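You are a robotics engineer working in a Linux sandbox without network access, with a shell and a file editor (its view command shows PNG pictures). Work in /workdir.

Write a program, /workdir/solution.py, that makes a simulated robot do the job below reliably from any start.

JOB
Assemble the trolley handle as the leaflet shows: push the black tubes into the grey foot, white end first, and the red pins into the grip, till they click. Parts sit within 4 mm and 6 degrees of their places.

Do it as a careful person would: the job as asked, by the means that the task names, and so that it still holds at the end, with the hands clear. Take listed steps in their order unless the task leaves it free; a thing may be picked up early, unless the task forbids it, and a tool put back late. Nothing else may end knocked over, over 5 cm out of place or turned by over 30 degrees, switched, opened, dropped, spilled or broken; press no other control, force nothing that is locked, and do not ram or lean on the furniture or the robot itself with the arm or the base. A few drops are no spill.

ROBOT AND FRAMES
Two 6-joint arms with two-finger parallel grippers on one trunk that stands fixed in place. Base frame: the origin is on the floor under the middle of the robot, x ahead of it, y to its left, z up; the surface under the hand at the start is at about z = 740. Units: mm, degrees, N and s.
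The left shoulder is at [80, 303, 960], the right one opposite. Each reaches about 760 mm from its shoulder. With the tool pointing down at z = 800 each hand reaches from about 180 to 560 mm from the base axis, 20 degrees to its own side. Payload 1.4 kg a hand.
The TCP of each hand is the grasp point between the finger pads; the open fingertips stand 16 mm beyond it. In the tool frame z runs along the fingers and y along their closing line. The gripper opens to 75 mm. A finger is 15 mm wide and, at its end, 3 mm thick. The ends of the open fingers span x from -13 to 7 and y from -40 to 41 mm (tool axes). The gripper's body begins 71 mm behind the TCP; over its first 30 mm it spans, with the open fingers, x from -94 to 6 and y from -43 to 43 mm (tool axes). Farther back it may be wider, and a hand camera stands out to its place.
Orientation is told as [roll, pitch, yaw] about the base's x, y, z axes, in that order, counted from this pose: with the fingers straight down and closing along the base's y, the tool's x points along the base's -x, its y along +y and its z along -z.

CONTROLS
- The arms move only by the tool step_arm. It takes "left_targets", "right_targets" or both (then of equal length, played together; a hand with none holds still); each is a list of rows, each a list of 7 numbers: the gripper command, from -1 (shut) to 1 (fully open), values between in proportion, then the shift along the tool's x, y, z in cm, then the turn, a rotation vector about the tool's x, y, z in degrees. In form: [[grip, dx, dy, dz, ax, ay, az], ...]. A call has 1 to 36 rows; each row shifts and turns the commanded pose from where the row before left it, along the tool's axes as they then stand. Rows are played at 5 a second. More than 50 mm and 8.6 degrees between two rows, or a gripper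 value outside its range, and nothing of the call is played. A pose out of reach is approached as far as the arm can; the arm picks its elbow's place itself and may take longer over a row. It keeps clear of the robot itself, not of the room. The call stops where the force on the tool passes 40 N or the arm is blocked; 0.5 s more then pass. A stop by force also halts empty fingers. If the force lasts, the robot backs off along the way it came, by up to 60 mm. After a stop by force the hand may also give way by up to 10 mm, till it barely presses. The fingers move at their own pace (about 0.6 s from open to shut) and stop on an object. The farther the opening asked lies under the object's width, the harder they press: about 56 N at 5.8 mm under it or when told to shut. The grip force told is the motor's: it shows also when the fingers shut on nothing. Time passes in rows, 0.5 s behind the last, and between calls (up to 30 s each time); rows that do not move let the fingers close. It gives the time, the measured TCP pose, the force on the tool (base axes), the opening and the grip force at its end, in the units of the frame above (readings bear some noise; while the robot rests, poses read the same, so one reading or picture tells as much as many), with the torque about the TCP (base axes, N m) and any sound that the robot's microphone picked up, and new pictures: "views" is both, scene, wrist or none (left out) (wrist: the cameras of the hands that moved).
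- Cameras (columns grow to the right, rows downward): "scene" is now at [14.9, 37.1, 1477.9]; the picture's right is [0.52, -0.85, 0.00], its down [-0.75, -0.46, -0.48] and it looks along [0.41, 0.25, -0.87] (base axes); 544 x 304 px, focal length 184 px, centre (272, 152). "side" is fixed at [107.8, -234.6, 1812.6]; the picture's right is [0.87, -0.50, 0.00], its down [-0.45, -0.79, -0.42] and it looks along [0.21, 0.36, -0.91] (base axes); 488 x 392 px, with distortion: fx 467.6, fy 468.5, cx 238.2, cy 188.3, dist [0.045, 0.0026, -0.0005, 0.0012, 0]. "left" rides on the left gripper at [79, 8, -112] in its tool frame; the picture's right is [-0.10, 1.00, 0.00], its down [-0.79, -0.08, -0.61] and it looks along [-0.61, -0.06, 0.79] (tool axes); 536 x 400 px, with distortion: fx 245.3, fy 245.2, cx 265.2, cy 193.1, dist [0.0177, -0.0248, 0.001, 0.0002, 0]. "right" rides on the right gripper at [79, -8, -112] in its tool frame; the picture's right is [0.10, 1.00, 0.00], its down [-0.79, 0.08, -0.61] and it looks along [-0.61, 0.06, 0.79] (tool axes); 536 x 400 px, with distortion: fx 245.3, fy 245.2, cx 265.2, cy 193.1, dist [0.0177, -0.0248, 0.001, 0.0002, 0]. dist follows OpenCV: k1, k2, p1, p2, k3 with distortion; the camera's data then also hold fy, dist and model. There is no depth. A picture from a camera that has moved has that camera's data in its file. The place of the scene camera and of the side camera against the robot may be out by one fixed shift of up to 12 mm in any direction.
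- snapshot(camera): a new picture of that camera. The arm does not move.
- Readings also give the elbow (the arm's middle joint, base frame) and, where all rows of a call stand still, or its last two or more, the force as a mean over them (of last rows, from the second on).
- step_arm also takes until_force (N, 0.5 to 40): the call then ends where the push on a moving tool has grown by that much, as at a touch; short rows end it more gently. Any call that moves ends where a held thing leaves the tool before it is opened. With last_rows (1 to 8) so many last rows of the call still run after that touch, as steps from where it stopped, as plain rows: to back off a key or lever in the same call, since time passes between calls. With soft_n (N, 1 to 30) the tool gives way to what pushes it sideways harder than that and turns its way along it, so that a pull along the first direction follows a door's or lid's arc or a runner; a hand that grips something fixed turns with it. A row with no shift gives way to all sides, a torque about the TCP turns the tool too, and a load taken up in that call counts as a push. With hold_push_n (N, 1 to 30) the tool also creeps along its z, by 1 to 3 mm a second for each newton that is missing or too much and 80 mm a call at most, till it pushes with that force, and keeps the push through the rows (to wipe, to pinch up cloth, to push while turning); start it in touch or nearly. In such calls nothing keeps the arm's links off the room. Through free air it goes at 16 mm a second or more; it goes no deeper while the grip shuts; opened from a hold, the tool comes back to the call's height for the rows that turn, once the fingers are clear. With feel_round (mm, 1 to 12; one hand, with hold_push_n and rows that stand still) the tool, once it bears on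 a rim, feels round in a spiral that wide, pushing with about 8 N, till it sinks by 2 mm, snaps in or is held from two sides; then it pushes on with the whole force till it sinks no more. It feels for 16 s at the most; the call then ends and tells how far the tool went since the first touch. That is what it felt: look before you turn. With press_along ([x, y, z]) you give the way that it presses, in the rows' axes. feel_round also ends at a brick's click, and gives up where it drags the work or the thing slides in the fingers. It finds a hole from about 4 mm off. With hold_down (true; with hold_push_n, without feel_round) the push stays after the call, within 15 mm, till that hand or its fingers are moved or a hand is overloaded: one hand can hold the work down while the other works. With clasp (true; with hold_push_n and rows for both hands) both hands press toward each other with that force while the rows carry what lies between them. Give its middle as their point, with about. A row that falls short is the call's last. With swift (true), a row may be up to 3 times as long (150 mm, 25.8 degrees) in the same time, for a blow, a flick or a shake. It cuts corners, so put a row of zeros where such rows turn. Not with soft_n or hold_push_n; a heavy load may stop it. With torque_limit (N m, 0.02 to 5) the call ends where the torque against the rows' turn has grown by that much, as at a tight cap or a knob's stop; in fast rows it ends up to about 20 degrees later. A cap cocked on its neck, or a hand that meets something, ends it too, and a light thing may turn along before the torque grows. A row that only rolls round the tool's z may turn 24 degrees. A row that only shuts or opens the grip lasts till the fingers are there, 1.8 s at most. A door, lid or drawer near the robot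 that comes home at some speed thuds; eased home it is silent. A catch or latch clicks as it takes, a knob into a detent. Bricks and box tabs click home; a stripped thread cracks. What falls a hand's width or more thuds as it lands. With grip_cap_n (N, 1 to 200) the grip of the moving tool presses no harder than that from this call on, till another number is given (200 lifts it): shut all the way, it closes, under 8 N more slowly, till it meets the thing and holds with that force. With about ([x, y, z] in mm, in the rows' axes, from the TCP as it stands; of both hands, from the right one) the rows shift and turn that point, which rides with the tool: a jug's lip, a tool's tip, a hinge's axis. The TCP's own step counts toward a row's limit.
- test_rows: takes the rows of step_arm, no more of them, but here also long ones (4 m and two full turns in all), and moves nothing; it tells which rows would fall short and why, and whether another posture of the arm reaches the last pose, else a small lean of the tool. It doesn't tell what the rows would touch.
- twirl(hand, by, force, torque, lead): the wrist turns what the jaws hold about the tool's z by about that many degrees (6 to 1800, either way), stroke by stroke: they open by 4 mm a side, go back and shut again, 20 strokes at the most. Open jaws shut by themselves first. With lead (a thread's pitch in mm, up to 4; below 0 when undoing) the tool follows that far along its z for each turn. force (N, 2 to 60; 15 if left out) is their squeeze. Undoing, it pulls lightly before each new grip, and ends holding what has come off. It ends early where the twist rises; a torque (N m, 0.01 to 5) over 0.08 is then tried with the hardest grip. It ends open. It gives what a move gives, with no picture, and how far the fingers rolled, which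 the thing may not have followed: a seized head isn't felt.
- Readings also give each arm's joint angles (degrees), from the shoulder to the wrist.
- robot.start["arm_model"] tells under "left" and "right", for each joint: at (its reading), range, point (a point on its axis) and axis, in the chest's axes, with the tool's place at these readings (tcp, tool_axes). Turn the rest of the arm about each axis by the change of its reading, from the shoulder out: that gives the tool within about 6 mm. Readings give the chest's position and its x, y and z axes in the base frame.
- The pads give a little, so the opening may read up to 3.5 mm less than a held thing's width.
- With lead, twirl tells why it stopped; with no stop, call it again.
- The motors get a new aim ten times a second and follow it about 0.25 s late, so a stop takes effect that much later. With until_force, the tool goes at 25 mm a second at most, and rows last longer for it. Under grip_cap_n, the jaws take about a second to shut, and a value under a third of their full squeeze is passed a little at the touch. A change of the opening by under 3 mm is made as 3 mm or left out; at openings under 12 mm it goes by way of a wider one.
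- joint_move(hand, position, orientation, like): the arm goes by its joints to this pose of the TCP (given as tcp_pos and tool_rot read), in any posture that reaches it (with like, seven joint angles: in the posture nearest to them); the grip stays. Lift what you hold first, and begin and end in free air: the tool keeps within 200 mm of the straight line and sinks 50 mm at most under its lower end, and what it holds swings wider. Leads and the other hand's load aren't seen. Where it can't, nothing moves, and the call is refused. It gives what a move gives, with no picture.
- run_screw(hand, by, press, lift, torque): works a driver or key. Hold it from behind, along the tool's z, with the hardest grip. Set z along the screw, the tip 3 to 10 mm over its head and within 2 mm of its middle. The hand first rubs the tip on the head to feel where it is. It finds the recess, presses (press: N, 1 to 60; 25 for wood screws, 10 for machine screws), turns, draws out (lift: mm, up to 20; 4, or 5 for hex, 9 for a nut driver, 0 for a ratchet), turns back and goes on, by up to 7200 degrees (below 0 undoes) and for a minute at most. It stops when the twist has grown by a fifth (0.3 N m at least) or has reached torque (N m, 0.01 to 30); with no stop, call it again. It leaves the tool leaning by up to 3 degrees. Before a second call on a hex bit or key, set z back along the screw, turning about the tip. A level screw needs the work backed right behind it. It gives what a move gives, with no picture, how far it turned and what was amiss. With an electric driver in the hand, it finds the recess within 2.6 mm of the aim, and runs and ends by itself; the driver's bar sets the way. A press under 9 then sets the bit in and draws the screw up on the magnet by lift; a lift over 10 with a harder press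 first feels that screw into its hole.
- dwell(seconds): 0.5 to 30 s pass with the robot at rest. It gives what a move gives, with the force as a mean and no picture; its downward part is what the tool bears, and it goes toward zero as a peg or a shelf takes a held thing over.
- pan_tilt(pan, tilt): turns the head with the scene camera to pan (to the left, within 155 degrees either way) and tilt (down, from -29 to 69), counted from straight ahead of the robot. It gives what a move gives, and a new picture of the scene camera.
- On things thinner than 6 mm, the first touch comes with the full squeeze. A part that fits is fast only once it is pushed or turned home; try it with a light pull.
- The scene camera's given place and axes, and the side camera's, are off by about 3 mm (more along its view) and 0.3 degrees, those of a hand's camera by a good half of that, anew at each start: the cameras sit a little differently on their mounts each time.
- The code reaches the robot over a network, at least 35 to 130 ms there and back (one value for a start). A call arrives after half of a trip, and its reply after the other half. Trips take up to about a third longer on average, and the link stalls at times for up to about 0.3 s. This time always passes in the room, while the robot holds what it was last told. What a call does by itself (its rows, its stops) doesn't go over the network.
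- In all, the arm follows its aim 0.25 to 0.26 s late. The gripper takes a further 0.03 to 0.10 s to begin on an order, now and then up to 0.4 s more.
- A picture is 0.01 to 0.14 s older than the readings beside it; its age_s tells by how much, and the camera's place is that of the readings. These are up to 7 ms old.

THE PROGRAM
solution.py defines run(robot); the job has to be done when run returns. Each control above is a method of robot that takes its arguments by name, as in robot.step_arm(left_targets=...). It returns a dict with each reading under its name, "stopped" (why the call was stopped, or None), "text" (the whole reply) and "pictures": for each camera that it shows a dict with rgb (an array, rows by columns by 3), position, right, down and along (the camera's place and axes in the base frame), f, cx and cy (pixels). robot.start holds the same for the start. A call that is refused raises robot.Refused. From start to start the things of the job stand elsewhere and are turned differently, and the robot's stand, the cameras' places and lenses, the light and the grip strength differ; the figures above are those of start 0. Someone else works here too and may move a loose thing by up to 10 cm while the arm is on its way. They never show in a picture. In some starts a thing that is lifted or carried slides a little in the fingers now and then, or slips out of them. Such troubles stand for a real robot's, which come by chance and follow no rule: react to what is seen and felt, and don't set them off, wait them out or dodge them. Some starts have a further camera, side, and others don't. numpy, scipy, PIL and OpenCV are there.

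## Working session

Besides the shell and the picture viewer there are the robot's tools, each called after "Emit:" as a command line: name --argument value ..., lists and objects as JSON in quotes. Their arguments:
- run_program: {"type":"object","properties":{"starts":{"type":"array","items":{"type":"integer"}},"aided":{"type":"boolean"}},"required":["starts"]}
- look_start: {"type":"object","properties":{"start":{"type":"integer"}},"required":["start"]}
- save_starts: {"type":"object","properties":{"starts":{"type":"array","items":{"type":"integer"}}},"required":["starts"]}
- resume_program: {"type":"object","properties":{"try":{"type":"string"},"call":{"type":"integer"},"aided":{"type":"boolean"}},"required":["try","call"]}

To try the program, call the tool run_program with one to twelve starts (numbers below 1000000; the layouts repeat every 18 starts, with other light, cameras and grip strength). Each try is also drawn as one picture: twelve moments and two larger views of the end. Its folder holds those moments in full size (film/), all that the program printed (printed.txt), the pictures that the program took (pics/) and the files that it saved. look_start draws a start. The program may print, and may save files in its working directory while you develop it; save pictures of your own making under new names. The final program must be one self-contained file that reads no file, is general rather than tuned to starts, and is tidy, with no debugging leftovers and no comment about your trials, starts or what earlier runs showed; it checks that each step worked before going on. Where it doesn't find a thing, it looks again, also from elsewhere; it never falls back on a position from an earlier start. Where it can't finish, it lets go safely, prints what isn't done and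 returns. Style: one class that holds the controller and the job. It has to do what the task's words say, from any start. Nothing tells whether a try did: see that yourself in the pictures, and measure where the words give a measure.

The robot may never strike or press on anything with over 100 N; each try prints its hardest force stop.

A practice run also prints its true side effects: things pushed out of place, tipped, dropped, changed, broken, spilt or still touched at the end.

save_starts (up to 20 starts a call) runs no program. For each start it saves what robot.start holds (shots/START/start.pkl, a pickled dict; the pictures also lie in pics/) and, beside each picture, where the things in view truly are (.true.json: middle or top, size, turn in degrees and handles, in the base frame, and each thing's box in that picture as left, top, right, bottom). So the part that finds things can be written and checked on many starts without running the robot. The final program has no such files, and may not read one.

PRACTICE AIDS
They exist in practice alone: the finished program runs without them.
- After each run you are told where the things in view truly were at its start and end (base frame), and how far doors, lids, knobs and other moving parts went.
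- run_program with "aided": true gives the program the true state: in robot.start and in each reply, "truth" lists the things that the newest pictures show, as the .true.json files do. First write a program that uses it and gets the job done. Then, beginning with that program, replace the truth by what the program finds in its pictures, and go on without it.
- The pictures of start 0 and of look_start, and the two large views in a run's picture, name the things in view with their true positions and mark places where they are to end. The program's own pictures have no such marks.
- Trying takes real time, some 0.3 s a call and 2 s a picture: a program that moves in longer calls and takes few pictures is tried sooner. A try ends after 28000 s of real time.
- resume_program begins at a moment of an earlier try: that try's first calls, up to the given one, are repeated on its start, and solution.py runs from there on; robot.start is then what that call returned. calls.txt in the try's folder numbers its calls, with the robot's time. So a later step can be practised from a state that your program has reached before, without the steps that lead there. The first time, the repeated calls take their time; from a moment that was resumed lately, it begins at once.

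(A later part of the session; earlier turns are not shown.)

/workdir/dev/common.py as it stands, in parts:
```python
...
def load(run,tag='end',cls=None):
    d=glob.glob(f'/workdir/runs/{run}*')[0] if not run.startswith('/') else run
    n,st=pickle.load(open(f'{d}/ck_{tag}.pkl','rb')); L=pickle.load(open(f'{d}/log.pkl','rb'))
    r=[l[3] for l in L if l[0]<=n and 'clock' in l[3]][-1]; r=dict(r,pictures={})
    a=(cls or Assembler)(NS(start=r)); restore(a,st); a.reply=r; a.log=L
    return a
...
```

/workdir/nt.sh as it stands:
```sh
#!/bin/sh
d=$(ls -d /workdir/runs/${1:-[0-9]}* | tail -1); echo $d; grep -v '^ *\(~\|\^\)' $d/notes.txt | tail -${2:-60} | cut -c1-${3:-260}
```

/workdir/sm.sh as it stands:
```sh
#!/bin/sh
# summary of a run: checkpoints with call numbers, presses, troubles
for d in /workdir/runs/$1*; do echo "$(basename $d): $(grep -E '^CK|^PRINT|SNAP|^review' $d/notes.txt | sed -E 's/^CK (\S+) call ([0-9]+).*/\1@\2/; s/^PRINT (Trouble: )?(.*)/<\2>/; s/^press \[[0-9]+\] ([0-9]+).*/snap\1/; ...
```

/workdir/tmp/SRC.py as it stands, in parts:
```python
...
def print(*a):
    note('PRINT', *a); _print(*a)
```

Emit:
run_program --starts '[100,154,28,46,125,143,35,53,123,25,23,33]' --aided true

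```text
start 100: the program ran to its end; ended at 600 s after 1951 calls; force stops 0; side effects: none; picture: runs/042_start100/film.png
truly, at the start (base frame, mm): handle foot middle [379.0, 319.0, 753.0], turned 10.0 degrees; guide bezel middle [391.0, 522.0, 753.0], turned 19.0 degrees; inner tube middle [304.0, 19.0, 747.0], turned -5.0 degrees; inner tube middle [176.0, -14.0, 747.0], turned 2.0 degrees; hand grip middle [437.0, -21.0, 753.0], turned 20.0 degrees; outer tube middle [183.0, 254.0, 749.0], turned -9.0 degrees; outer tube middle [255.0, 330.0, 749.0], turned 3.0 degrees; lock pin middle [459.0, -223.0, 748.0], turned -142.0 degrees; lock pin middle [233.0, -139.0, 748.0], turned -55.0 degrees; pin block middle [228.0, -265.0, 750.0], turned -90.0 degrees; leaflet middle [657.0, 147.0, 873.0], turned -79.0 degrees
truly, at the end (base frame, mm): handle foot middle [387.0, 325.0, 753.0], turned 0.0 degrees; guide bezel middle [391.0, 522.0, 753.0], turned 19.0 degrees; inner tube middle [526.0, -260.0, 747.0], turned -16.0 degrees; inner tube middle [176.0, -14.0, 747.0], turned 2.0 degrees; hand grip middle [358.0, -372.0, 753.0], turned -90.0 degrees; outer tube middle [183.0, 254.0, 749.0], turned -9.0 degrees; outer tube middle [323.0, 218.0, 751.0], turned 0.0 degrees; lock pin middle [459.0, -223.0, 748.0], turned -142.0 degrees; lock pin middle [233.0, -139.0, 748.0], turned -55.0 degrees; pin block middle [228.0, -265.0, 750.0], turned -90.0 degrees; leaflet middle [657.0, 147.0, 873.0], turned -79.0 degrees
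Trouble: out of reach
Trouble: no free way for the left hand
Trouble: no free way for the left hand
Trouble: no free way for the left hand
Trouble: no free way for the left hand
Trouble: no free way for the left hand
Trouble: no free way for the left hand
Trouble: no free way for the left hand
Trouble: no free way for the left hand
Trouble: no free way for the left hand
EXC Trouble('gave up') drive:2076 > body:2118 > must:2107

start 154: the program ran to its end; ended at 1492 s after 1212 calls; force stops 0; side effects: none; picture: runs/042_start154/film.png
truly, at the start (base frame, mm): handle foot middle [379.0, 319.0, 753.0], turned 10.0 degrees; guide bezel middle [391.0, 522.0, 753.0], turned 19.0 degrees; inner tube middle [304.0, 19.0, 747.0], turned -5.0 degrees; inner tube middle [176.0, -14.0, 747.0], turned 2.0 degrees; hand grip middle [437.0, -21.0, 753.0], turned 20.0 degrees; outer tube middle [183.0, 254.0, 749.0], turned -9.0 degrees; outer tube middle [255.0, 330.0, 749.0], turned 3.0 degrees; lock pin middle [459.0, -223.0, 748.0], turned -142.0 degrees; lock pin middle [233.0, -139.0, 748.0], turned -55.0 degrees; pin block middle [228.0, -265.0, 750.0], turned -90.0 degrees; leaflet middle [657.0, 147.0, 873.0], turned -79.0 degrees
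truly, at the end (base frame, mm): handle foot middle [408.0, 117.0, 753.0], turned 1.0 degrees; guide bezel middle [411.0, -102.0, 753.0], turned 1.0 degrees; inner tube middle [345.0, -20.0, 753.0], turned 1.0 degrees; inner tube middle [475.0, -20.0, 753.0], turned 1.0 degrees; hand grip middle [412.0, -166.0, 753.0], turned -90.0 degrees; outer tube middle [344.0, 10.0, 753.0], turned 1.0 degrees; outer tube middle [474.0, 11.0, 753.0], turned 1.0 degrees; lock pin middle [346.0, -141.0, 760.0], turned -122.0 degrees; lock pin middle [477.0, -140.0, 760.0], turned -95.0 degrees; pin block middle [228.0, -265.0, 750.0], turned -90.0 degrees
DONE

start 28: the program ran to its end; ended at 1566 s after 1596 calls; force stops 1, the hardest at 40 N; side effects: none; picture: runs/042_start28/film.png
truly, at the start (base frame, mm): handle foot middle [379.0, 319.0, 753.0], turned 10.0 degrees; guide bezel middle [391.0, 522.0, 753.0], turned 19.0 degrees; inner tube middle [304.0, 19.0, 747.0], turned -5.0 degrees; inner tube middle [176.0, -14.0, 747.0], turned 2.0 degrees; hand grip middle [437.0, -21.0, 753.0], turned 20.0 degrees; outer tube middle [183.0, 254.0, 749.0], turned -9.0 degrees; outer tube middle [255.0, 330.0, 749.0], turned 3.0 degrees; lock pin middle [459.0, -223.0, 748.0], turned -142.0 degrees; lock pin middle [233.0, -139.0, 748.0], turned -55.0 degrees; pin block middle [228.0, -265.0, 750.0], turned -90.0 degrees; leaflet middle [657.0, 147.0, 873.0], turned -79.0 degrees
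truly, at the end (base frame, mm): handle foot middle [378.0, 151.0, 753.0], turned 7.0 degrees; guide bezel middle [403.0, -65.0, 753.0], turned 6.0 degrees; inner tube middle [458.0, 23.0, 753.0], turned 7.0 degrees; inner tube middle [329.0, 7.0, 753.0], turned 7.0 degrees; hand grip middle [412.0, -129.0, 753.0], turned -83.0 degrees; outer tube middle [326.0, 37.0, 753.0], turned 7.0 degrees; outer tube middle [455.0, 53.0, 753.0], turned 7.0 degrees; lock pin middle [344.0, -112.0, 760.0], turned -99.0 degrees; lock pin middle [473.0, -96.0, 760.0], turned -107.0 degrees; pin block middle [228.0, -265.0, 750.0], turned -90.0 degrees
Trouble: no way to take the outer 2
Trouble: stopped in row 8 (right hand): the force on the tool passed its limit at 40 N (the readings are from after the stop); the commanded pose is now the measured one
Trouble: no way to stand the pin 2 in its hole
DONE

start 46: the program ran to its end; ended at 1365 s after 990 calls; force stops 0; side effects: none; picture: runs/042_start46/film.png
truly, at the start (base frame, mm): handle foot middle [379.0, 319.0, 753.0], turned 10.0 degrees; guide bezel middle [391.0, 522.0, 753.0], turned 19.0 degrees; inner tube middle [304.0, 19.0, 747.0], turned -5.0 degrees; inner tube middle [176.0, -14.0, 747.0], turned 2.0 degrees; hand grip middle [437.0, -21.0, 753.0], turned 20.0 degrees; outer tube middle [183.0, 254.0, 749.0], turned -9.0 degrees; outer tube middle [255.0, 330.0, 749.0], turned 3.0 degrees; lock pin middle [459.0, -223.0, 748.0], turned -142.0 degrees; lock pin middle [233.0, -139.0, 748.0], turned -55.0 degrees; pin block middle [228.0, -265.0, 750.0], turned -90.0 degrees; leaflet middle [657.0, 147.0, 873.0], turned -79.0 degrees
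truly, at the end (base frame, mm): handle foot middle [386.0, 330.0, 753.0], turned 6.0 degrees; guide bezel middle [410.0, 111.0, 753.0], turned 6.0 degrees; inner tube middle [336.0, 186.0, 753.0], turned 6.0 degrees; inner tube middle [466.0, 199.0, 753.0], turned 6.0 degrees; hand grip middle [417.0, 48.0, 753.0], turned -84.0 degrees; outer tube middle [462.0, 230.0, 753.0], turned 6.0 degrees; outer tube middle [333.0, 216.0, 753.0], turned 6.0 degrees; lock pin middle [479.0, 80.0, 759.0], turned -95.0 degrees; lock pin middle [350.0, 67.0, 760.0], turned -45.0 degrees; pin block middle [228.0, -265.0, 750.0], turned -90.0 degrees
Trouble: no free way for the left hand
Trouble: no way to take the outer 2
Trouble: the outer 2 does not snap in
DONE

start 125: the program ran to its end; ended at 1446 s after 888 calls; force stops 0; side effects: none; picture: runs/042_start125/film.png
truly, at the start (base frame, mm): handle foot middle [687.0, 54.0, 753.0], turned -26.0 degrees; guide bezel middle [781.0, 163.0, 753.0], turned -68.0 degrees; inner tube middle [247.0, -85.0, 747.0], turned -38.0 degrees; inner tube middle [332.0, -188.0, 747.0], turned -59.0 degrees; hand grip middle [278.0, -545.0, 753.0], turned -36.0 degrees; outer tube middle [513.0, 173.0, 749.0], turned -51.0 degrees; outer tube middle [602.0, 176.0, 749.0], turned -45.0 degrees; lock pin middle [538.0, -194.0, 748.0], turned 140.0 degrees; lock pin middle [416.0, -220.0, 748.0], turned -164.0 degrees; leaflet middle [728.0, -265.0, 873.0], turned -140.0 degrees
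truly, at the end (base frame, mm): handle foot middle [428.0, 30.0, 753.0], turned -9.0 degrees; guide bezel middle [392.0, -185.0, 753.0], turned -9.0 degrees; inner tube middle [470.0, -116.0, 753.0], turned -9.0 degrees; inner tube middle [342.0, -95.0, 753.0], turned -9.0 degrees; hand grip middle [383.0, -249.0, 753.0], turned -99.0 degrees; outer tube middle [346.0, -65.0, 753.0], turned -9.0 degrees; outer tube middle [475.0, -86.0, 753.0], turned -9.0 degrees; lock pin middle [451.0, -234.0, 760.0], turned 113.0 degrees; lock pin middle [323.0, -213.0, 761.0], turned -121.0 degrees; tape measure middle [382.0, -735.0, 773.0], turned -110.0 degrees; pin block middle [115.0, -278.0, 750.0], turned -135.0 degrees
Trouble: stopped in row 5 (left hand): the held thing left the tool; the commanded pose is now the measured one
Trouble: stopped in row 7 (left hand): the held thing left the tool; the commanded pose is now the measured one
Trouble: stopped in row 7 (right hand): the held thing left the tool; the commanded pose is now the measured one
DONE

start 143: the program ran to its end; ended at 1320 s after 850 calls; force stops 0; side effects: none; picture: runs/042_start143/film.png
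truly, at the start (base frame, mm): handle foot middle [687.0, 54.0, 753.0], turned -26.0 degrees; guide bezel middle [781.0, 163.0, 753.0], turned -68.0 degrees; inner tube middle [247.0, -85.0, 747.0], turned -38.0 degrees; inner tube middle [332.0, -188.0, 747.0], turned -59.0 degrees; hand grip middle [278.0, -545.0, 753.0], turned -36.0 degrees; outer tube middle [513.0, 173.0, 749.0], turned -51.0 degrees; outer tube middle [602.0, 176.0, 749.0], turned -45.0 degrees; lock pin middle [538.0, -194.0, 748.0], turned 140.0 degrees; lock pin middle [416.0, -220.0, 748.0], turned -164.0 degrees; leaflet middle [728.0, -265.0, 873.0], turned -140.0 degrees
truly, at the end (base frame, mm): handle foot middle [424.0, 11.0, 753.0], turned -11.0 degrees; guide bezel middle [381.0, -205.0, 753.0], turned -11.0 degrees; inner tube middle [461.0, -136.0, 753.0], turned -11.0 degrees; inner tube middle [333.0, -112.0, 753.0], turned -11.0 degrees; hand grip middle [369.0, -267.0, 753.0], turned -101.0 degrees; outer tube middle [339.0, -82.0, 753.0], turned -11.0 degrees; outer tube middle [467.0, -107.0, 753.0], turned -11.0 degrees; lock pin middle [438.0, -254.0, 759.0], turned -92.0 degrees; lock pin middle [310.0, -230.0, 760.0], turned -94.0 degrees; tape measure middle [382.0, -735.0, 773.0], turned -110.0 degrees; pin block middle [115.0, -278.0, 750.0], turned -135.0 degrees
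DONE

start 35: the program ran to its end; ended at 637 s after 411 calls; force stops 0; side effects: none; picture: runs/042_start35/film.png
truly, at the start (base frame, mm): handle foot middle [687.0, 54.0, 753.0], turned -26.0 degrees; guide bezel middle [781.0, 163.0, 753.0], turned -68.0 degrees; inner tube middle [247.0, -85.0, 747.0], turned -38.0 degrees; inner tube middle [332.0, -188.0, 747.0], turned -59.0 degrees; hand grip middle [278.0, -545.0, 753.0], turned -36.0 degrees; outer tube middle [513.0, 173.0, 749.0], turned -51.0 degrees; outer tube middle [602.0, 176.0, 749.0], turned -45.0 degrees; lock pin middle [538.0, -194.0, 748.0], turned 140.0 degrees; lock pin middle [416.0, -220.0, 748.0], turned -164.0 degrees; leaflet middle [728.0, -265.0, 873.0], turned -140.0 degrees
truly, at the end (base frame, mm): handle foot middle [421.0, 9.0, 753.0], turned -11.0 degrees; guide bezel middle [677.0, 180.0, 753.0], turned -68.0 degrees; inner tube middle [463.0, -581.0, 747.0], turned -25.0 degrees; inner tube middle [586.0, -28.0, 747.0], turned -10.0 degrees; hand grip middle [278.0, -545.0, 753.0], turned -36.0 degrees; outer tube middle [337.0, -85.0, 751.0], turned -11.0 degrees; outer tube middle [465.0, -109.0, 751.0], turned -11.0 degrees; lock pin middle [538.0, -194.0, 748.0], turned 140.0 degrees; lock pin middle [379.0, -568.0, 746.0], turned 112.0 degrees; tape measure middle [382.0, -735.0, 773.0], turned -110.0 degrees
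Trouble: stopped in row 6 (right hand): the held thing left the tool; the commanded pose is now the measured one
Trouble: cannot get the bezel into the right hand
Trouble: cannot get the bezel into the right hand
Trouble: cannot get the bezel into the right hand
Trouble: cannot get the bezel into the right hand
Trouble: cannot get the bezel into the right hand
Trouble: cannot get the bezel into the right hand
Trouble: cannot get the bezel into the right hand
Trouble: cannot get the bezel into the right hand
Trouble: cannot get the bezel into the right hand
Trouble: cannot get the bezel into the right hand
EXC Trouble('gave up') drive:2076 > body:2118 > must:2107

start 53: the program ran to its end; ended at 1436 s after 883 calls; force stops 0; side effects: none; picture: runs/042_start53/film.png
truly, at the start (base frame, mm): handle foot middle [687.0, 54.0, 753.0], turned -26.0 degrees; guide bezel middle [781.0, 163.0, 753.0], turned -68.0 degrees; inner tube middle [247.0, -85.0, 747.0], turned -38.0 degrees; inner tube middle [332.0, -188.0, 747.0], turned -59.0 degrees; hand grip middle [278.0, -545.0, 753.0], turned -36.0 degrees; outer tube middle [513.0, 173.0, 749.0], turned -51.0 degrees; outer tube middle [602.0, 176.0, 749.0], turned -45.0 degrees; lock pin middle [538.0, -194.0, 748.0], turned 140.0 degrees; lock pin middle [416.0, -220.0, 748.0], turned -164.0 degrees; leaflet middle [728.0, -265.0, 873.0], turned -140.0 degrees
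truly, at the end (base frame, mm): handle foot middle [422.0, 9.0, 753.0], turned -10.0 degrees; guide bezel middle [384.0, -206.0, 753.0], turned -10.0 degrees; inner tube middle [334.0, -116.0, 753.0], turned -10.0 degrees; inner tube middle [462.0, -138.0, 753.0], turned -10.0 degrees; hand grip middle [372.0, -271.0, 753.0], turned -100.0 degrees; outer tube middle [339.0, -86.0, 753.0], turned -10.0 degrees; outer tube middle [467.0, -108.0, 753.0], turned -10.0 degrees; lock pin middle [440.0, -257.0, 760.0], turned -109.0 degrees; lock pin middle [312.0, -234.0, 760.0], turned 153.0 degrees; tape measure middle [382.0, -735.0, 773.0], turned -110.0 degrees; pin block middle [115.0, -278.0, 750.0], turned -135.0 degrees
DONE

start 123: the program ran to its end; ended at 1225 s after 855 calls; force stops 0; side effects: none; picture: runs/042_start123/film.png
truly, at the start (base frame, mm): handle foot middle [428.0, 387.0, 753.0], turned -32.0 degrees; guide bezel middle [426.0, 530.0, 753.0], turned 2.0 degrees; inner tube middle [256.0, 17.0, 747.0], turned -5.0 degrees; inner tube middle [313.0, -43.0, 747.0], turned -1.0 degrees; hand grip middle [416.0, 110.0, 753.0], turned 21.0 degrees; outer tube middle [253.0, 312.0, 749.0], turned -3.0 degrees; outer tube middle [306.0, 340.0, 749.0], turned 3.0 degrees; lock pin middle [362.0, -189.0, 748.0], turned -67.0 degrees; lock pin middle [418.0, -309.0, 748.0], turned 136.0 degrees; pin block middle [278.0, -265.0, 750.0], turned -90.0 degrees
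truly, at the end (base frame, mm): handle foot middle [417.0, 322.0, 753.0], turned -2.0 degrees; guide bezel middle [408.0, 103.0, 753.0], turned -3.0 degrees; inner tube middle [346.0, 187.0, 753.0], turned -2.0 degrees; inner tube middle [476.0, 182.0, 753.0], turned -3.0 degrees; hand grip middle [405.0, 39.0, 753.0], turned -92.0 degrees; outer tube middle [347.0, 217.0, 753.0], turned -2.0 degrees; outer tube middle [477.0, 212.0, 753.0], turned -2.0 degrees; lock pin middle [341.0, 67.0, 760.0], turned -61.0 degrees; lock pin middle [471.0, 62.0, 761.0], turned -77.0 degrees; pin block middle [278.0, -265.0, 750.0], turned -90.0 degrees
Trouble: stopped in row 6 (right hand): the held thing left the tool; the commanded pose is now the measured one
DONE

start 25: the program ran to its end; ended at 1326 s after 904 calls; force stops 0; side effects: none; picture: runs/042_start25/film.png
truly, at the start (base frame, mm): handle foot middle [381.0, 379.0, 753.0], turned 36.0 degrees; guide bezel middle [419.0, 513.0, 753.0], turned -26.0 degrees; inner tube middle [182.0, -19.0, 747.0], turned 10.0 degrees; inner tube middle [250.0, -33.0, 747.0], turned -3.0 degrees; hand grip middle [372.0, 79.0, 753.0], turned -71.0 degrees; outer tube middle [196.0, 387.0, 749.0], turned -1.0 degrees; outer tube middle [252.0, 335.0, 749.0], turned 4.0 degrees; lock pin middle [498.0, -97.0, 748.0], turned 102.0 degrees; lock pin middle [498.0, 63.0, 748.0], turned 4.0 degrees; pin block middle [228.0, -265.0, 750.0], turned -90.0 degrees
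truly, at the end (base frame, mm): handle foot middle [421.0, 322.0, 753.0], turned -5.0 degrees; guide bezel middle [402.0, 101.0, 753.0], turned -4.0 degrees; inner tube middle [473.0, 179.0, 753.0], turned -5.0 degrees; inner tube middle [344.0, 191.0, 753.0], turned -5.0 degrees; hand grip middle [396.0, 40.0, 753.0], turned -95.0 degrees; outer tube middle [476.0, 209.0, 753.0], turned -5.0 degrees; outer tube middle [346.0, 221.0, 753.0], turned -5.0 degrees; lock pin middle [463.0, 59.0, 759.0], turned -41.0 degrees; lock pin middle [334.0, 71.0, 759.0], turned -61.0 degrees; pin block middle [228.0, -265.0, 750.0], turned -90.0 degrees
DONE

start 23: the program ran to its end; ended at 1233 s after 869 calls; force stops 0; side effects: none; picture: runs/042_start23/film.png
truly, at the start (base frame, mm): handle foot middle [463.0, 338.0, 753.0], turned 18.0 degrees; guide bezel middle [390.0, 504.0, 753.0], turned 17.0 degrees; inner tube middle [242.0, -12.0, 747.0], turned 9.0 degrees; inner tube middle [359.0, -69.0, 747.0], turned 10.0 degrees; hand grip middle [443.0, -338.0, 753.0], turned 66.0 degrees; outer tube middle [242.0, 363.0, 749.0], turned 5.0 degrees; outer tube middle [324.0, 217.0, 749.0], turned -2.0 degrees; lock pin middle [476.0, -121.0, 748.0], turned 160.0 degrees; lock pin middle [377.0, 107.0, 748.0], turned -169.0 degrees; pin block middle [278.0, -265.0, 750.0], turned -90.0 degrees
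truly, at the end (base frame, mm): handle foot middle [387.0, 317.0, 753.0], turned 1.0 degrees; guide bezel middle [392.0, 97.0, 753.0], turned 2.0 degrees; inner tube middle [326.0, 178.0, 753.0], turned 1.0 degrees; inner tube middle [455.0, 181.0, 753.0], turned 1.0 degrees; hand grip middle [394.0, 34.0, 753.0], turned -89.0 degrees; outer tube middle [325.0, 208.0, 753.0], turned 1.0 degrees; outer tube middle [455.0, 211.0, 753.0], turned 1.0 degrees; lock pin middle [329.0, 58.0, 760.0], turned -75.0 degrees; lock pin middle [459.0, 61.0, 759.0], turned -78.0 degrees; pin block middle [278.0, -265.0, 750.0], turned -90.0 degrees
DONE

start 33: the program ran to its end; ended at 1176 s after 821 calls; force stops 0; side effects: none; picture: runs/042_start33/film.png
truly, at the start (base frame, mm): handle foot middle [428.0, 387.0, 753.0], turned -32.0 degrees; guide bezel middle [426.0, 530.0, 753.0], turned 2.0 degrees; inner tube middle [256.0, 17.0, 747.0], turned -5.0 degrees; inner tube middle [313.0, -43.0, 747.0], turned -1.0 degrees; hand grip middle [416.0, 110.0, 753.0], turned 21.0 degrees; outer tube middle [253.0, 312.0, 749.0], turned -3.0 degrees; outer tube middle [306.0, 340.0, 749.0], turned 3.0 degrees; lock pin middle [362.0, -189.0, 748.0], turned -67.0 degrees; lock pin middle [418.0, -309.0, 748.0], turned 136.0 degrees; pin block middle [278.0, -265.0, 750.0], turned -90.0 degrees; leaflet middle [673.0, 33.0, 873.0], turned -77.0 degrees
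truly, at the end (base frame, mm): handle foot middle [403.0, 319.0, 753.0], turned 2.0 degrees; guide bezel middle [411.0, 98.0, 753.0], turned 2.0 degrees; inner tube middle [343.0, 180.0, 753.0], turned 2.0 degrees; inner tube middle [473.0, 184.0, 753.0], turned 2.0 degrees; hand grip middle [413.0, 37.0, 753.0], turned -88.0 degrees; outer tube middle [342.0, 210.0, 753.0], turned 2.0 degrees; outer tube middle [472.0, 214.0, 753.0], turned 2.0 degrees; lock pin middle [347.0, 60.0, 761.0], turned -78.0 degrees; lock pin middle [477.0, 64.0, 759.0], turned -99.0 degrees; pin block middle [278.0, -265.0, 750.0], turned -90.0 degrees
Trouble: no way to take the bezel
DONE
```

```bash
cd /workdir && ./sm.sh 042 | cut -c1-900; ./nt.sh 042_start100 45 220
```

```text
042_start100: survey@43 foot@66 snap18 0outer@194 <out of reach> <no free way for the left hand> <no free way for the left hand> <no free way for the left hand> <no free way for the left hand> <no free way for the left hand> <no free way for the left hand> <no free way for the left hand> <no free way for the left hand> <no free way for the left hand> <EXC Trouble('gave up') drive:2076 > body:2118 > must:2107> end@1951 
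042_start123: survey@39 foot@109 <stopped in row 6 (right hand): the held thing left the tool; the commanded pose is now the measured one> snap18 0outer@282 snap18 1outer@390 rbe-0.2 2bezel@454 rin-0.2 3inner@538 rin-0.1 4inner@597 rgr-1.3 5grip@658 snap18 6pin@738 snap18 7pin@841 rbe0.3 rgr-2.0 rpi0.1 rpi-0.6 inspect@853 <DONE> end@855 
042_start125: survey@103 <stopped in row 5 (left hand): the held thing left the tool; the commanded pose is now the measured one> <stopped in row 7 (left hand): the held thing left the tool; the commanded pose is now the measured one> foot@211 snap23 0outer@308 snap23 1outer@395 rbe0.7 2bezel@481 rin1.0 3inner@582 <stopped in row 7 (right hand): the held thing left the tool; the commanded pose is now the measured one> rin0.8 4inner@651 rgr-0.1 5grip@700 snap24 6pin@804 snap18 7pin@874 rbe0.0 rgr-0.7 rpi0.5 rpi-1.4 inspect@886 <DONE> end@888 
042_start143: survey@103 foot@191 snap18 0outer@285 snap18 1outer@359 rbe0.6 2bezel@485 rin0.7 3inner@593 rin0.7 4inner@655 rgr-0.7 5grip@709 snap18 6pin@774 snap18 7pin@836 rbe0.6 rgr-1.3 rpi-0.8 rpi-1.1 inspect@848 <DONE> end@850 
042_start154: survey@47 foot@169 snap27 0outer@447 snap18 1outer@535 rbe-0.4 2bezel@603 rin0.7 3inner@675 rin0.3 4inner@1021 rgr-0.8 5grip@1068 snap18 6pin@1135 snap18 7pin@1198 rbe0.5 rgr-0.7 rpi-0.6 rpi-0.3 inspect@1210 <DONE> end@1212 
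042_start23: survey@39 foot@117 snap23 0outer@201 snap18 1outer@275 rbe1.5 2bezel@368 rin1.5 3inner@430 rin0.9 4inner@510 rgr-0.5 5grip@578 snap18 6pin@780 snap18 7pin@855 rbe1.4 rgr-0.9 rpi-0.6 rpi-0.7 inspect@867 <DONE> end@869 
042_start25: survey@44 foot@66 snap18 0outer@152 snap18 1outer@309 rbe1.0 2bezel@375 rin0.3 3inner@440 rin0.4 4inner@568 rgr-0.9 5grip@655 snap13 6pin@705 snap18 7pin@890 rbe2.3 rgr-2.3 rpi0.3 rpi-0.6 inspect@902 <DONE> end@904 
042_start28: survey@44 foot@151 <no way to take the outer 2> snap18 0outer@860 snap27 1outer@996 rbe-0.7 2bezel@1065 rin0.7 3inner@1159 rin0.5 4inner@1252 rgr0.7 5grip@1362 <stopped in row 8 (right hand): the force on the tool passed its limit at 40 N (the readings are from after the stop); the commanded pose is now the m rpi-0.3 6pin@1509 <no way to stand the pin 2 in its hole> snap13 7pin@1582 rbe0.4 rgr0.6 rpi-0.6 rpi-0.7 inspect@1594 <DONE> end@1596 
042_start33: survey@39 foot@108 snap18 0outer@240 snap18 1outer@340 <no way to take the bezel> rbe1.0 2bezel@413 rin1.0 3inner@505 rin1.0 4inner@568 rgr-0.1 5grip@631 snap24 6pin@739 snap13 7pin@807 rbe2.3 rgr-2.1 rpi1.7 rpi-0.7 inspect@819 <DONE> end@821 
042_start35: survey@103 foot@171 <stopped in row 6 (right hand): the held thing left the tool; the commanded pose is now the measured one> snap23 0outer@282 snap23 1outer@365 <cannot get the bezel into the right hand> <cannot get the bezel into the right hand> <cannot get the bezel into the right hand> <cannot get the bezel into the right hand> <cannot get the bezel into the right hand> <cannot get the bezel into the right hand> <cannot get the bezel into the right hand> <cannot get the bezel into the right hand> <cannot get the bezel into the right hand> <cannot get the bezel into the right hand> <EXC Trouble('gave up')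 drive:2076 > body:2118 > must:2107> end@411 
042_start46: survey@44 foot@68 snap18 0outer@222 <no free way for the left hand> <no way to take the outer 2> <the outer 2 does not snap in> rou-0.1 snap31 1outer@520 rbe1.5 2bezel@585 rin0.8 3inner@649 rin0.4 4inner@743 rgr-1.0 5grip@787 snap13 6pin@861 snap18 7pin@976 rbe0.5 rgr-1.0 rpi0.5 rpi-0.0 inspect@988 <DONE> end@990 
042_start53: survey@103 foot@188 snap23 0outer@281 snap23 1outer@362 rbe-1.0 2bezel@469 rin0.3 3inner@566 rin0.1 4inner@630 rgr0.2 5grip@703 snap24 6pin@803 snap13 7pin@869 rbe-0.2 rgr0.3 rpi-0.7 rpi-1.1 inspect@881 <DONE> end@883 
/workdir/runs/042_start100
   at Trouble attempt:1976 > fit_next:1997 > join:1946 > enter:1902 > fetch:1701 > set_free:1658 > drag:1584 > search:1280 > overview:1230 > park:1218 > travel:1212
[1071 404s] recover
[1071 404s] search
[1071 404s] overview
PRINT Trouble: no free way for the left hand
   at Trouble attempt:1975 > recover:1988 > search:1280 > overview:1230 > park:1218 > travel:1212
[1181 404s] recover
[1181 404s] search
[1181 404s] overview
PRINT Trouble: no free way for the left hand
   at Trouble attempt:1975 > recover:1988 > search:1280 > overview:1230 > park:1218 > travel:1212
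[1291 404s] recover
[1291 404s] search
[1291 404s] overview
PRINT Trouble: no free way for the left hand
   at Trouble attempt:1975 > recover:1988 > search:1280 > overview:1230 > park:1218 > travel:1212
[1401 404s] recover
[1401 404s] search
[1401 404s] overview
PRINT Trouble: no free way for the left hand
   at Trouble attempt:1975 > recover:1988 > search:1280 > overview:1230 > park:1218 > travel:1212
[1511 404s] recover
[1511 404s] search
[1511 404s] overview
PRINT Trouble: no free way for the left hand
   at Trouble attempt:1975 > recover:1988 > search:1280 > overview:1230 > park:1218 > travel:1212
[1621 404s] recover
[1621 404s] search
[1621 404s] overview
PRINT Trouble: no free way for the left hand
   at Trouble attempt:1975 > recover:1988 > search:1280 > overview:1230 > park:1218 > travel:1212
[1731 404s] recover
[1731 404s] search
[1731 404s] overview
PRINT Trouble: no free way for the left hand
   at Trouble attempt:1975 > recover:1988 > search:1280 > overview:1230 > park:1218 > travel:1212
[1841 404s] recover
[1841 404s] search
[1841 404s] overview
PRINT Trouble: no free way for the left hand
   at Trouble attempt:1975 > recover:1988 > search:1280 > overview:1230 > park:1218 > travel:1212
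PRINT EXC Trouble('gave up') drive:2076 > body:2118 > must:2107
   at Trouble drive:2076 > body:2118 > must:2107
cpu 132
CK end call 1951 t 404.2
```

```bash
cd /workdir && ./nt.sh 042_start35 70 200
```

```text
/workdir/runs/042_start35
[390 617s] put_aside inner 1
PRINT Trouble: cannot get the bezel into the right hand
   at Trouble attempt:1976 > fit_next:1997 > join:1946 > enter:1902 > fetch:1704
[390 617s] recover
[390 617s] search
[393 620s] join bezel 0
[393 620s] fetch bezel
[393 620s] set_free bezel
[393 620s] drag bezel
[393 620s] put_aside inner 1
PRINT Trouble: cannot get the bezel into the right hand
   at Trouble attempt:1976 > fit_next:1997 > join:1946 > enter:1902 > fetch:1704
[393 620s] recover
[393 620s] search
[396 623s] join bezel 0
[396 623s] fetch bezel
[396 623s] set_free bezel
[396 623s] drag bezel
[396 623s] put_aside inner 1
PRINT Trouble: cannot get the bezel into the right hand
   at Trouble attempt:1976 > fit_next:1997 > join:1946 > enter:1902 > fetch:1704
[396 623s] recover
[396 623s] search
[399 626s] join bezel 0
[399 626s] fetch bezel
[399 626s] set_free bezel
[399 626s] drag bezel
[399 626s] put_aside inner 1
PRINT Trouble: cannot get the bezel into the right hand
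   at Trouble attempt:1976 > fit_next:1997 > join:1946 > enter:1902 > fetch:1704
[399 626s] recover
[399 626s] search
[402 628s] join bezel 0
[402 628s] fetch bezel
[402 628s] set_free bezel
[402 628s] drag bezel
[402 628s] put_aside inner 1
PRINT Trouble: cannot get the bezel into the right hand
   at Trouble attempt:1976 > fit_next:1997 > join:1946 > enter:1902 > fetch:1704
[402 628s] recover
[402 628s] search
[405 631s] join bezel 0
[405 631s] fetch bezel
[405 631s] set_free bezel
[405 631s] drag bezel
[405 631s] put_aside inner 1
PRINT Trouble: cannot get the bezel into the right hand
   at Trouble attempt:1976 > fit_next:1997 > join:1946 > enter:1902 > fetch:1704
[405 631s] recover
[405 631s] search
[408 634s] join bezel 0
[408 634s] fetch bezel
[408 634s] set_free bezel
[408 634s] drag bezel
[408 634s] put_aside inner 1
PRINT Trouble: cannot get the bezel into the right hand
   at Trouble attempt:1976 > fit_next:1997 > join:1946 > enter:1902 > fetch:1704
[408 634s] recover
[408 634s] search
[411 637s] join bezel 0
[411 637s] fetch bezel
[411 637s] set_free bezel
[411 637s] drag bezel
[411 637s] put_aside inner 1
PRINT Trouble: cannot get the bezel into the right hand
   at Trouble attempt:1976 > fit_next:1997 > join:1946 > enter:1902 > fetch:1704
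PRINT EXC Trouble('gave up') drive:2076 > body:2118 > must:2107
   at Trouble drive:2076 > body:2118 > must:2107
cpu 60
CK end call 411 t 637.0
```

```bash
cd /workdir && ./nt.sh 042_start100 200 200 | sed -n '/CK 0outer/,$p' | head -32; python3 - <<'E'
import pickle,numpy as np
L=pickle.load(open('runs/042_start100/log.pkl','rb'))
last=[l for l in L if l[1]!='test_rows'][-8:]
for n,name,kw,r in last:
    print(n,name,{k:(len(v) if isinstance(v,list) else v) for k,v in kw.items()},r.get('left_tcp_pos'),r.get('left_tool_rot'),r.get('left_joint angles'),r.get('left_gripper_width'),r.get('stopped'), [x for x in r['text'].split('\n') if 'reach' in x or 'short' in x])
for n,name,kw,r in [l for l in L if l[1]=='test_rows'][-110:][::12]: print(n,len(kw['left_targets']),r['text'][:330])
E
```

```text
CK 0outer call 194 t 236.2
[194 236s] join outer 2 65.0
[194 236s] put_aside grip
[194 236s] shift_part right grip
[196 239s] grasp right grip
[212 269s] release right
[216 274s] fetch outer 2
[304 280s] set_free outer 2
[304 280s] drag outer 2
PRINT Trouble: out of reach
   at Trouble attempt:1976 > fit_next:1997 > join:1946 > enter:1902 > fetch:1701 > set_free:1658 > drag:1576 > move:1138 > follow:1125 > send:1079 > step:1099
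[313 307s] recover
[313 307s] release right
[315 311s] set_command right
[316 311s] search
[316 311s] join outer 2 65.0
[316 311s] fetch outer 2
[411 324s] set_free outer 2
[411 324s] drag outer 2
[429 404s] search
[961 404s] overview
PRINT Trouble: no free way for the left hand
   at Trouble attempt:1976 > fit_next:1997 > join:1946 > enter:1902 > fetch:1701 > set_free:1658 > drag:1584 > search:1280 > overview:1230 > park:1218 > travel:1212
[1071 404s] recover
[1071 404s] search
[1071 404s] overview
PRINT Trouble: no free way for the left hand
   at Trouble attempt:1975 > recover:1988 > search:1280 > overview:1230 > park:1218 > travel:1212
[1181 404s] recover
[1181 404s] search
[1181 404s] overview
PRINT Trouble: no free way for the left hand
422 step_arm {'left_targets': 34, 'views': 'none'} [221.4, 223.3, 843.4] [-12.6, 16.5, 70.4] [-6.7, -14.7, 0.0, 156.4, 33.9, 69.8, 66.3] 0.0 None []
423 step_arm {'left_targets': 34, 'views': 'none'} [177.5, 234.8, 847.3] [-14.9, 13.3, 55.6] [-11.0, -23.5, 0.0, 159.6, 42.6, 70.2, 46.6] 0.0 None []
424 step_arm {'left_targets': 2, 'views': 'none'} [177.4, 234.8, 847.3] [-14.9, 13.3, 55.6] [-11.0, -23.5, 0.0, 159.6, 42.6, 70.2, 46.6] 0.0 None []
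425 step_arm {'left_targets': 2, 'views': 'none'} [177.4, 234.8, 847.2] [-14.9, 13.3, 55.6] [-11.0, -23.5, 0.0, 159.6, 42.6, 70.2, 46.6] 0.0 None []
426 step_arm {'left_targets': 2, 'views': 'none'} [177.3, 234.8, 847.2] [-14.9, 13.3, 55.6] [-11.0, -23.5, 0.0, 159.6, 42.6, 70.2, 46.6] 0.0 None []
427 step_arm {'left_targets': 2, 'views': 'none'} [177.3, 234.8, 847.2] [-14.8, 13.3, 55.6] [-11.0, -23.5, 0.0, 159.6, 42.6, 70.2, 46.6] 0.0 None []
428 step_arm {'left_targets': 22, 'views': 'none'} [299.5, 259.9, 783.8] [-2.2, 13.7, 92.6] [-10.3, 14.8, 0.0, 143.8, 21.0, 76.2, 82.7] 0.0 None []
429 step_arm {'left_targets': 13, 'views': 'none'} [236.5, 149.1, 814.9] [-0.6, 14.8, 31.5] [22.9, 17.1, 0.0, 130.4, 40.7, 77.7, 53.6] 0.0 None []
1842 14 left hand would fall short: row 1, 2, 3, 4 (row 1: the arm would meet the robot's body; short by 56.0 mm and 29.0 degrees; another posture of the arm reaches the last pose)
1854 26 left hand would fall short: row 1, 2, 3, 4, 5, 6, 7, 8, 9, 10 (row 1: the arm would meet the robot's body; short by 60.0 mm and 30.0 degrees; another posture of the arm reaches the last pose)
1866 24 left hand would fall short: row 1, 2, 3, 4, 5, 6, 7 (row 1: the arm would meet the robot's body; short by 60.0 mm and 30.0 degrees; another posture of the arm reaches the last pose)
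1878 24 left hand would fall short: row 1, 2, 3, 4, 5, 6, 7, 8 (row 1: the arm would meet the robot's body; short by 60.0 mm and 30.0 degrees; another posture of the arm reaches the last pose)
1890 26 left hand would fall short: row 1, 2, 3, 4, 5, 6, 7, 8, 9 (row 1: the arm would meet the robot's body; short by 60.0 mm and 30.0 degrees; another posture of the arm reaches the last pose)
1902 16 left hand would fall short: row 1, 2, 3, 4, 5, 6 (row 1: the arm would meet the robot's body; short by 60.0 mm and 30.0 degrees; another posture of the arm reaches the last pose)
1914 31 left hand would fall short: row 1, 2, 3, 4, 5, 6, 7, 8, 9, 10, 11, 12, 13 (row 1: the arm would meet the robot's body; short by 60.0 mm and 30.0 degrees; another posture of the arm reaches the last pose)
1926 22 left hand would fall short: row 1, 2, 3, 4, 5, 6 (row 1: the arm would meet the robot's body; short by 60.0 mm and 30.0 degrees; another posture of the arm reaches the last pose)
1938 23 left hand would fall short: row 1, 2, 3, 4, 5, 6, 7, 8 (row 1: the arm would meet the robot's body; short by 60.0 mm and 30.0 degrees; another posture of the arm reaches the last pose)
1950 23 left hand would fall short: row 1, 2, 3, 4, 5, 6, 7, 8 (row 1: the arm would meet the robot's body; short by 60.0 mm and 30.0 degrees; another posture of the arm reaches the last pose)
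```

```bash
cd /workdir && cat dev/plan_map.py | head -40; cat dev/mock.py; cat dev/mock_all.py
```

```text
def plan_map(a,extra=(),sc=0.7,out='/workdir/tmp/v.png'):
    W,H=int(1700*sc),int(1100*sc); im=np.full((H,W,3),255,np.uint8)
    def px(p): p=np.asarray(p); return np.c_[(850-p[:,1])*sc,(1050-p[:,0])*sc].astype(np.int32)
    def poly(p,c,t=-1):
        h=cv2.convexHull(px(p)); cv2.fillConvexPoly(im,h,c) if t<0 else cv2.polylines(im,[h],True,c,t)
    poly(outline_of(cv2.findNonZero(a.table)),(240,220,190))
    for w in a.walls: poly(w,(120,120,120),2)
    for f in a.fixtures: poly(f,(150,200,150))
    poly(BASE_PLATE,(0,0,0),1)
    for n in a.known():
        for s in a.frames[n].shape.bulk.solids: poly(apply(a.pose(n),s),(0,0,200) if 'pin' in n else (70,70,70))
    for e in extra: poly(e,(0,140,255),1)
    for h in HANDS:
        c=tuple(px([arm_base(h)[:2,3]])[0].tolist()); cv2.circle(im,c,4,(255,0,0),-1); cv2.circle(im,c,int(600*sc),(255,150,150),1)
    cv2.imwrite(out,im)
exec(open('/workdir/dev/common.py').read())
CAPX=pickle.load(open('/workdir/tmp/caps.pkl','rb'))
def body_clear(hand,T,w):
    F=joint_frames(hand,inverse(hand,T)); x=CAPX; out=[]
    for j,k,f in ((0,2,0),(1,3,0),(2,6,0),(3,6,1),(3,6,-1),(5,6,0),(6,6,0)):
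        v=x[4+7*j:11+7*j]; p=(v[:3]+np.linspace(0,1,7)[:,None]*(v[3:6]-v[:3]))*(1,f or SIDE[hand],1)+(0,f*w/2,0)
        p=apply(F[k],p); d=np.maximum(np.array([-300,-x[1],x[2]])-p,p-x[[0,1,3]])
        out.append((np.linalg.norm(np.maximum(d,0),axis=-1)+np.minimum(d.max(-1),0)).min()-v[6])
    return min(out)
class Mock(Assembler):
    """kinematic stand-in: commands are reached at once, everything is seen."""
    def boot(s):
        s.robot=NS(n=0); s.tests=0
        for h in HANDS:
            if not hasattr(s.frames[h],'burden'): s.frames[h].burden=None
        return s
    def follow(s,ways,pushes=None):
        s.robot.n+=1
        for h,p in ways.items():
            arm=s.frames[h]; sp=s.spare(h,np.array(p)).min()
            if sp<-3: note('!! spare',h,sp.round(1))
            c=min(body_clear(h,forward(h,q),arm.width) for q in s.commands(h,p)[0])
            if c<-3: note('!! body',h,c.round(1))
            arm.q=arm.aim=s.joints_for(h,p[-1],np.zeros(6))[0]; arm.load=own_weight(h,joint_frames(h,arm.q)); arm.errors[12:]=0; s.pose_arm(h); s.command[h]=forward(h,arm.q)
            arm.width=(s.grip[h]+1)*37.5 if s.grip[h]>-1 else arm.width
    def settle(s,*a,**k): pass
    def set_jaws(s,h,w):
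        s.grip[h]=w/37.5-1; s.frames[h].width=w if w>0 else getattr(s,'next_width',0); s.next_width=0
    def close_on(s,h,n,hold):
        s.next_width=hold.width; super().close_on(h,n,hold)
    def look(s,h,first=()):
        s.robot.n+=1; s.reply['clock']+=1
        for n in s.known(): s.frames[n].seen=s.reply['clock']
        return NS(clock=s.reply['clock'])
    def note_mat(s,v): pass
    def watch(s,n): pass
    def search(s,names):
        for n in names: s.frames[n].seen=s.reply['clock']+1
    def press(s,T,line,stroke,force,skew=(0,0)):
        super().press(T,line,stroke,force,skew); s.snapped=force>12
    def push_home(s,n,x): s.shove(n,x,0,4)
    def drag(s,n):
        T=s.pose(n); ok=super().drag(n)
        if ok: s.frames[n].T=shift(*s.pose(n)[:3,3]-T[:3,3])@s.frames[n].T; note('dragged',n,T[:3,3],s.pose(n)[:3,3])
        return ok
    def allowed(s,h,poses):
        s.tests+=1; w=s.frames[h].width
        return all(body_clear(h,forward(h,q),w)>-3 for q in s.commands(h,poses)[0]) and s.spare(h,np.array(poses)).min()>-5
exec(open('/workdir/dev/mock.py').read())
traced(Assembler,['shift_part','set_free','join','recover'])
_print=lambda *a:None
for run in sys.argv[1:]:
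    LOG.clear(); t=time.time(); a=load(run,'survey',Mock).boot(); a.survey=lambda:None
    try: a.assemble()
    except Exception: note('PRINT',traceback.format_exc()[-600:])
    open(f'/workdir/tmp/mock_{run}.txt','w').write('\n'.join(LOG))
    sys.stdout.write(f"{run} L{int(run.split('start')[1])%18} site {a.site[:2,3] if a.site is not None else 0} moves {sum('shift_part' in l for l in LOG)} tests {a.tests} {time.time()-t:.0f}s "+' | '.join(l.replace('PRINT ','') for l in LOG if l.startswith(('PRINT','!!','dragged')))[:600]+'\n'); sys.stdout.flush()
```

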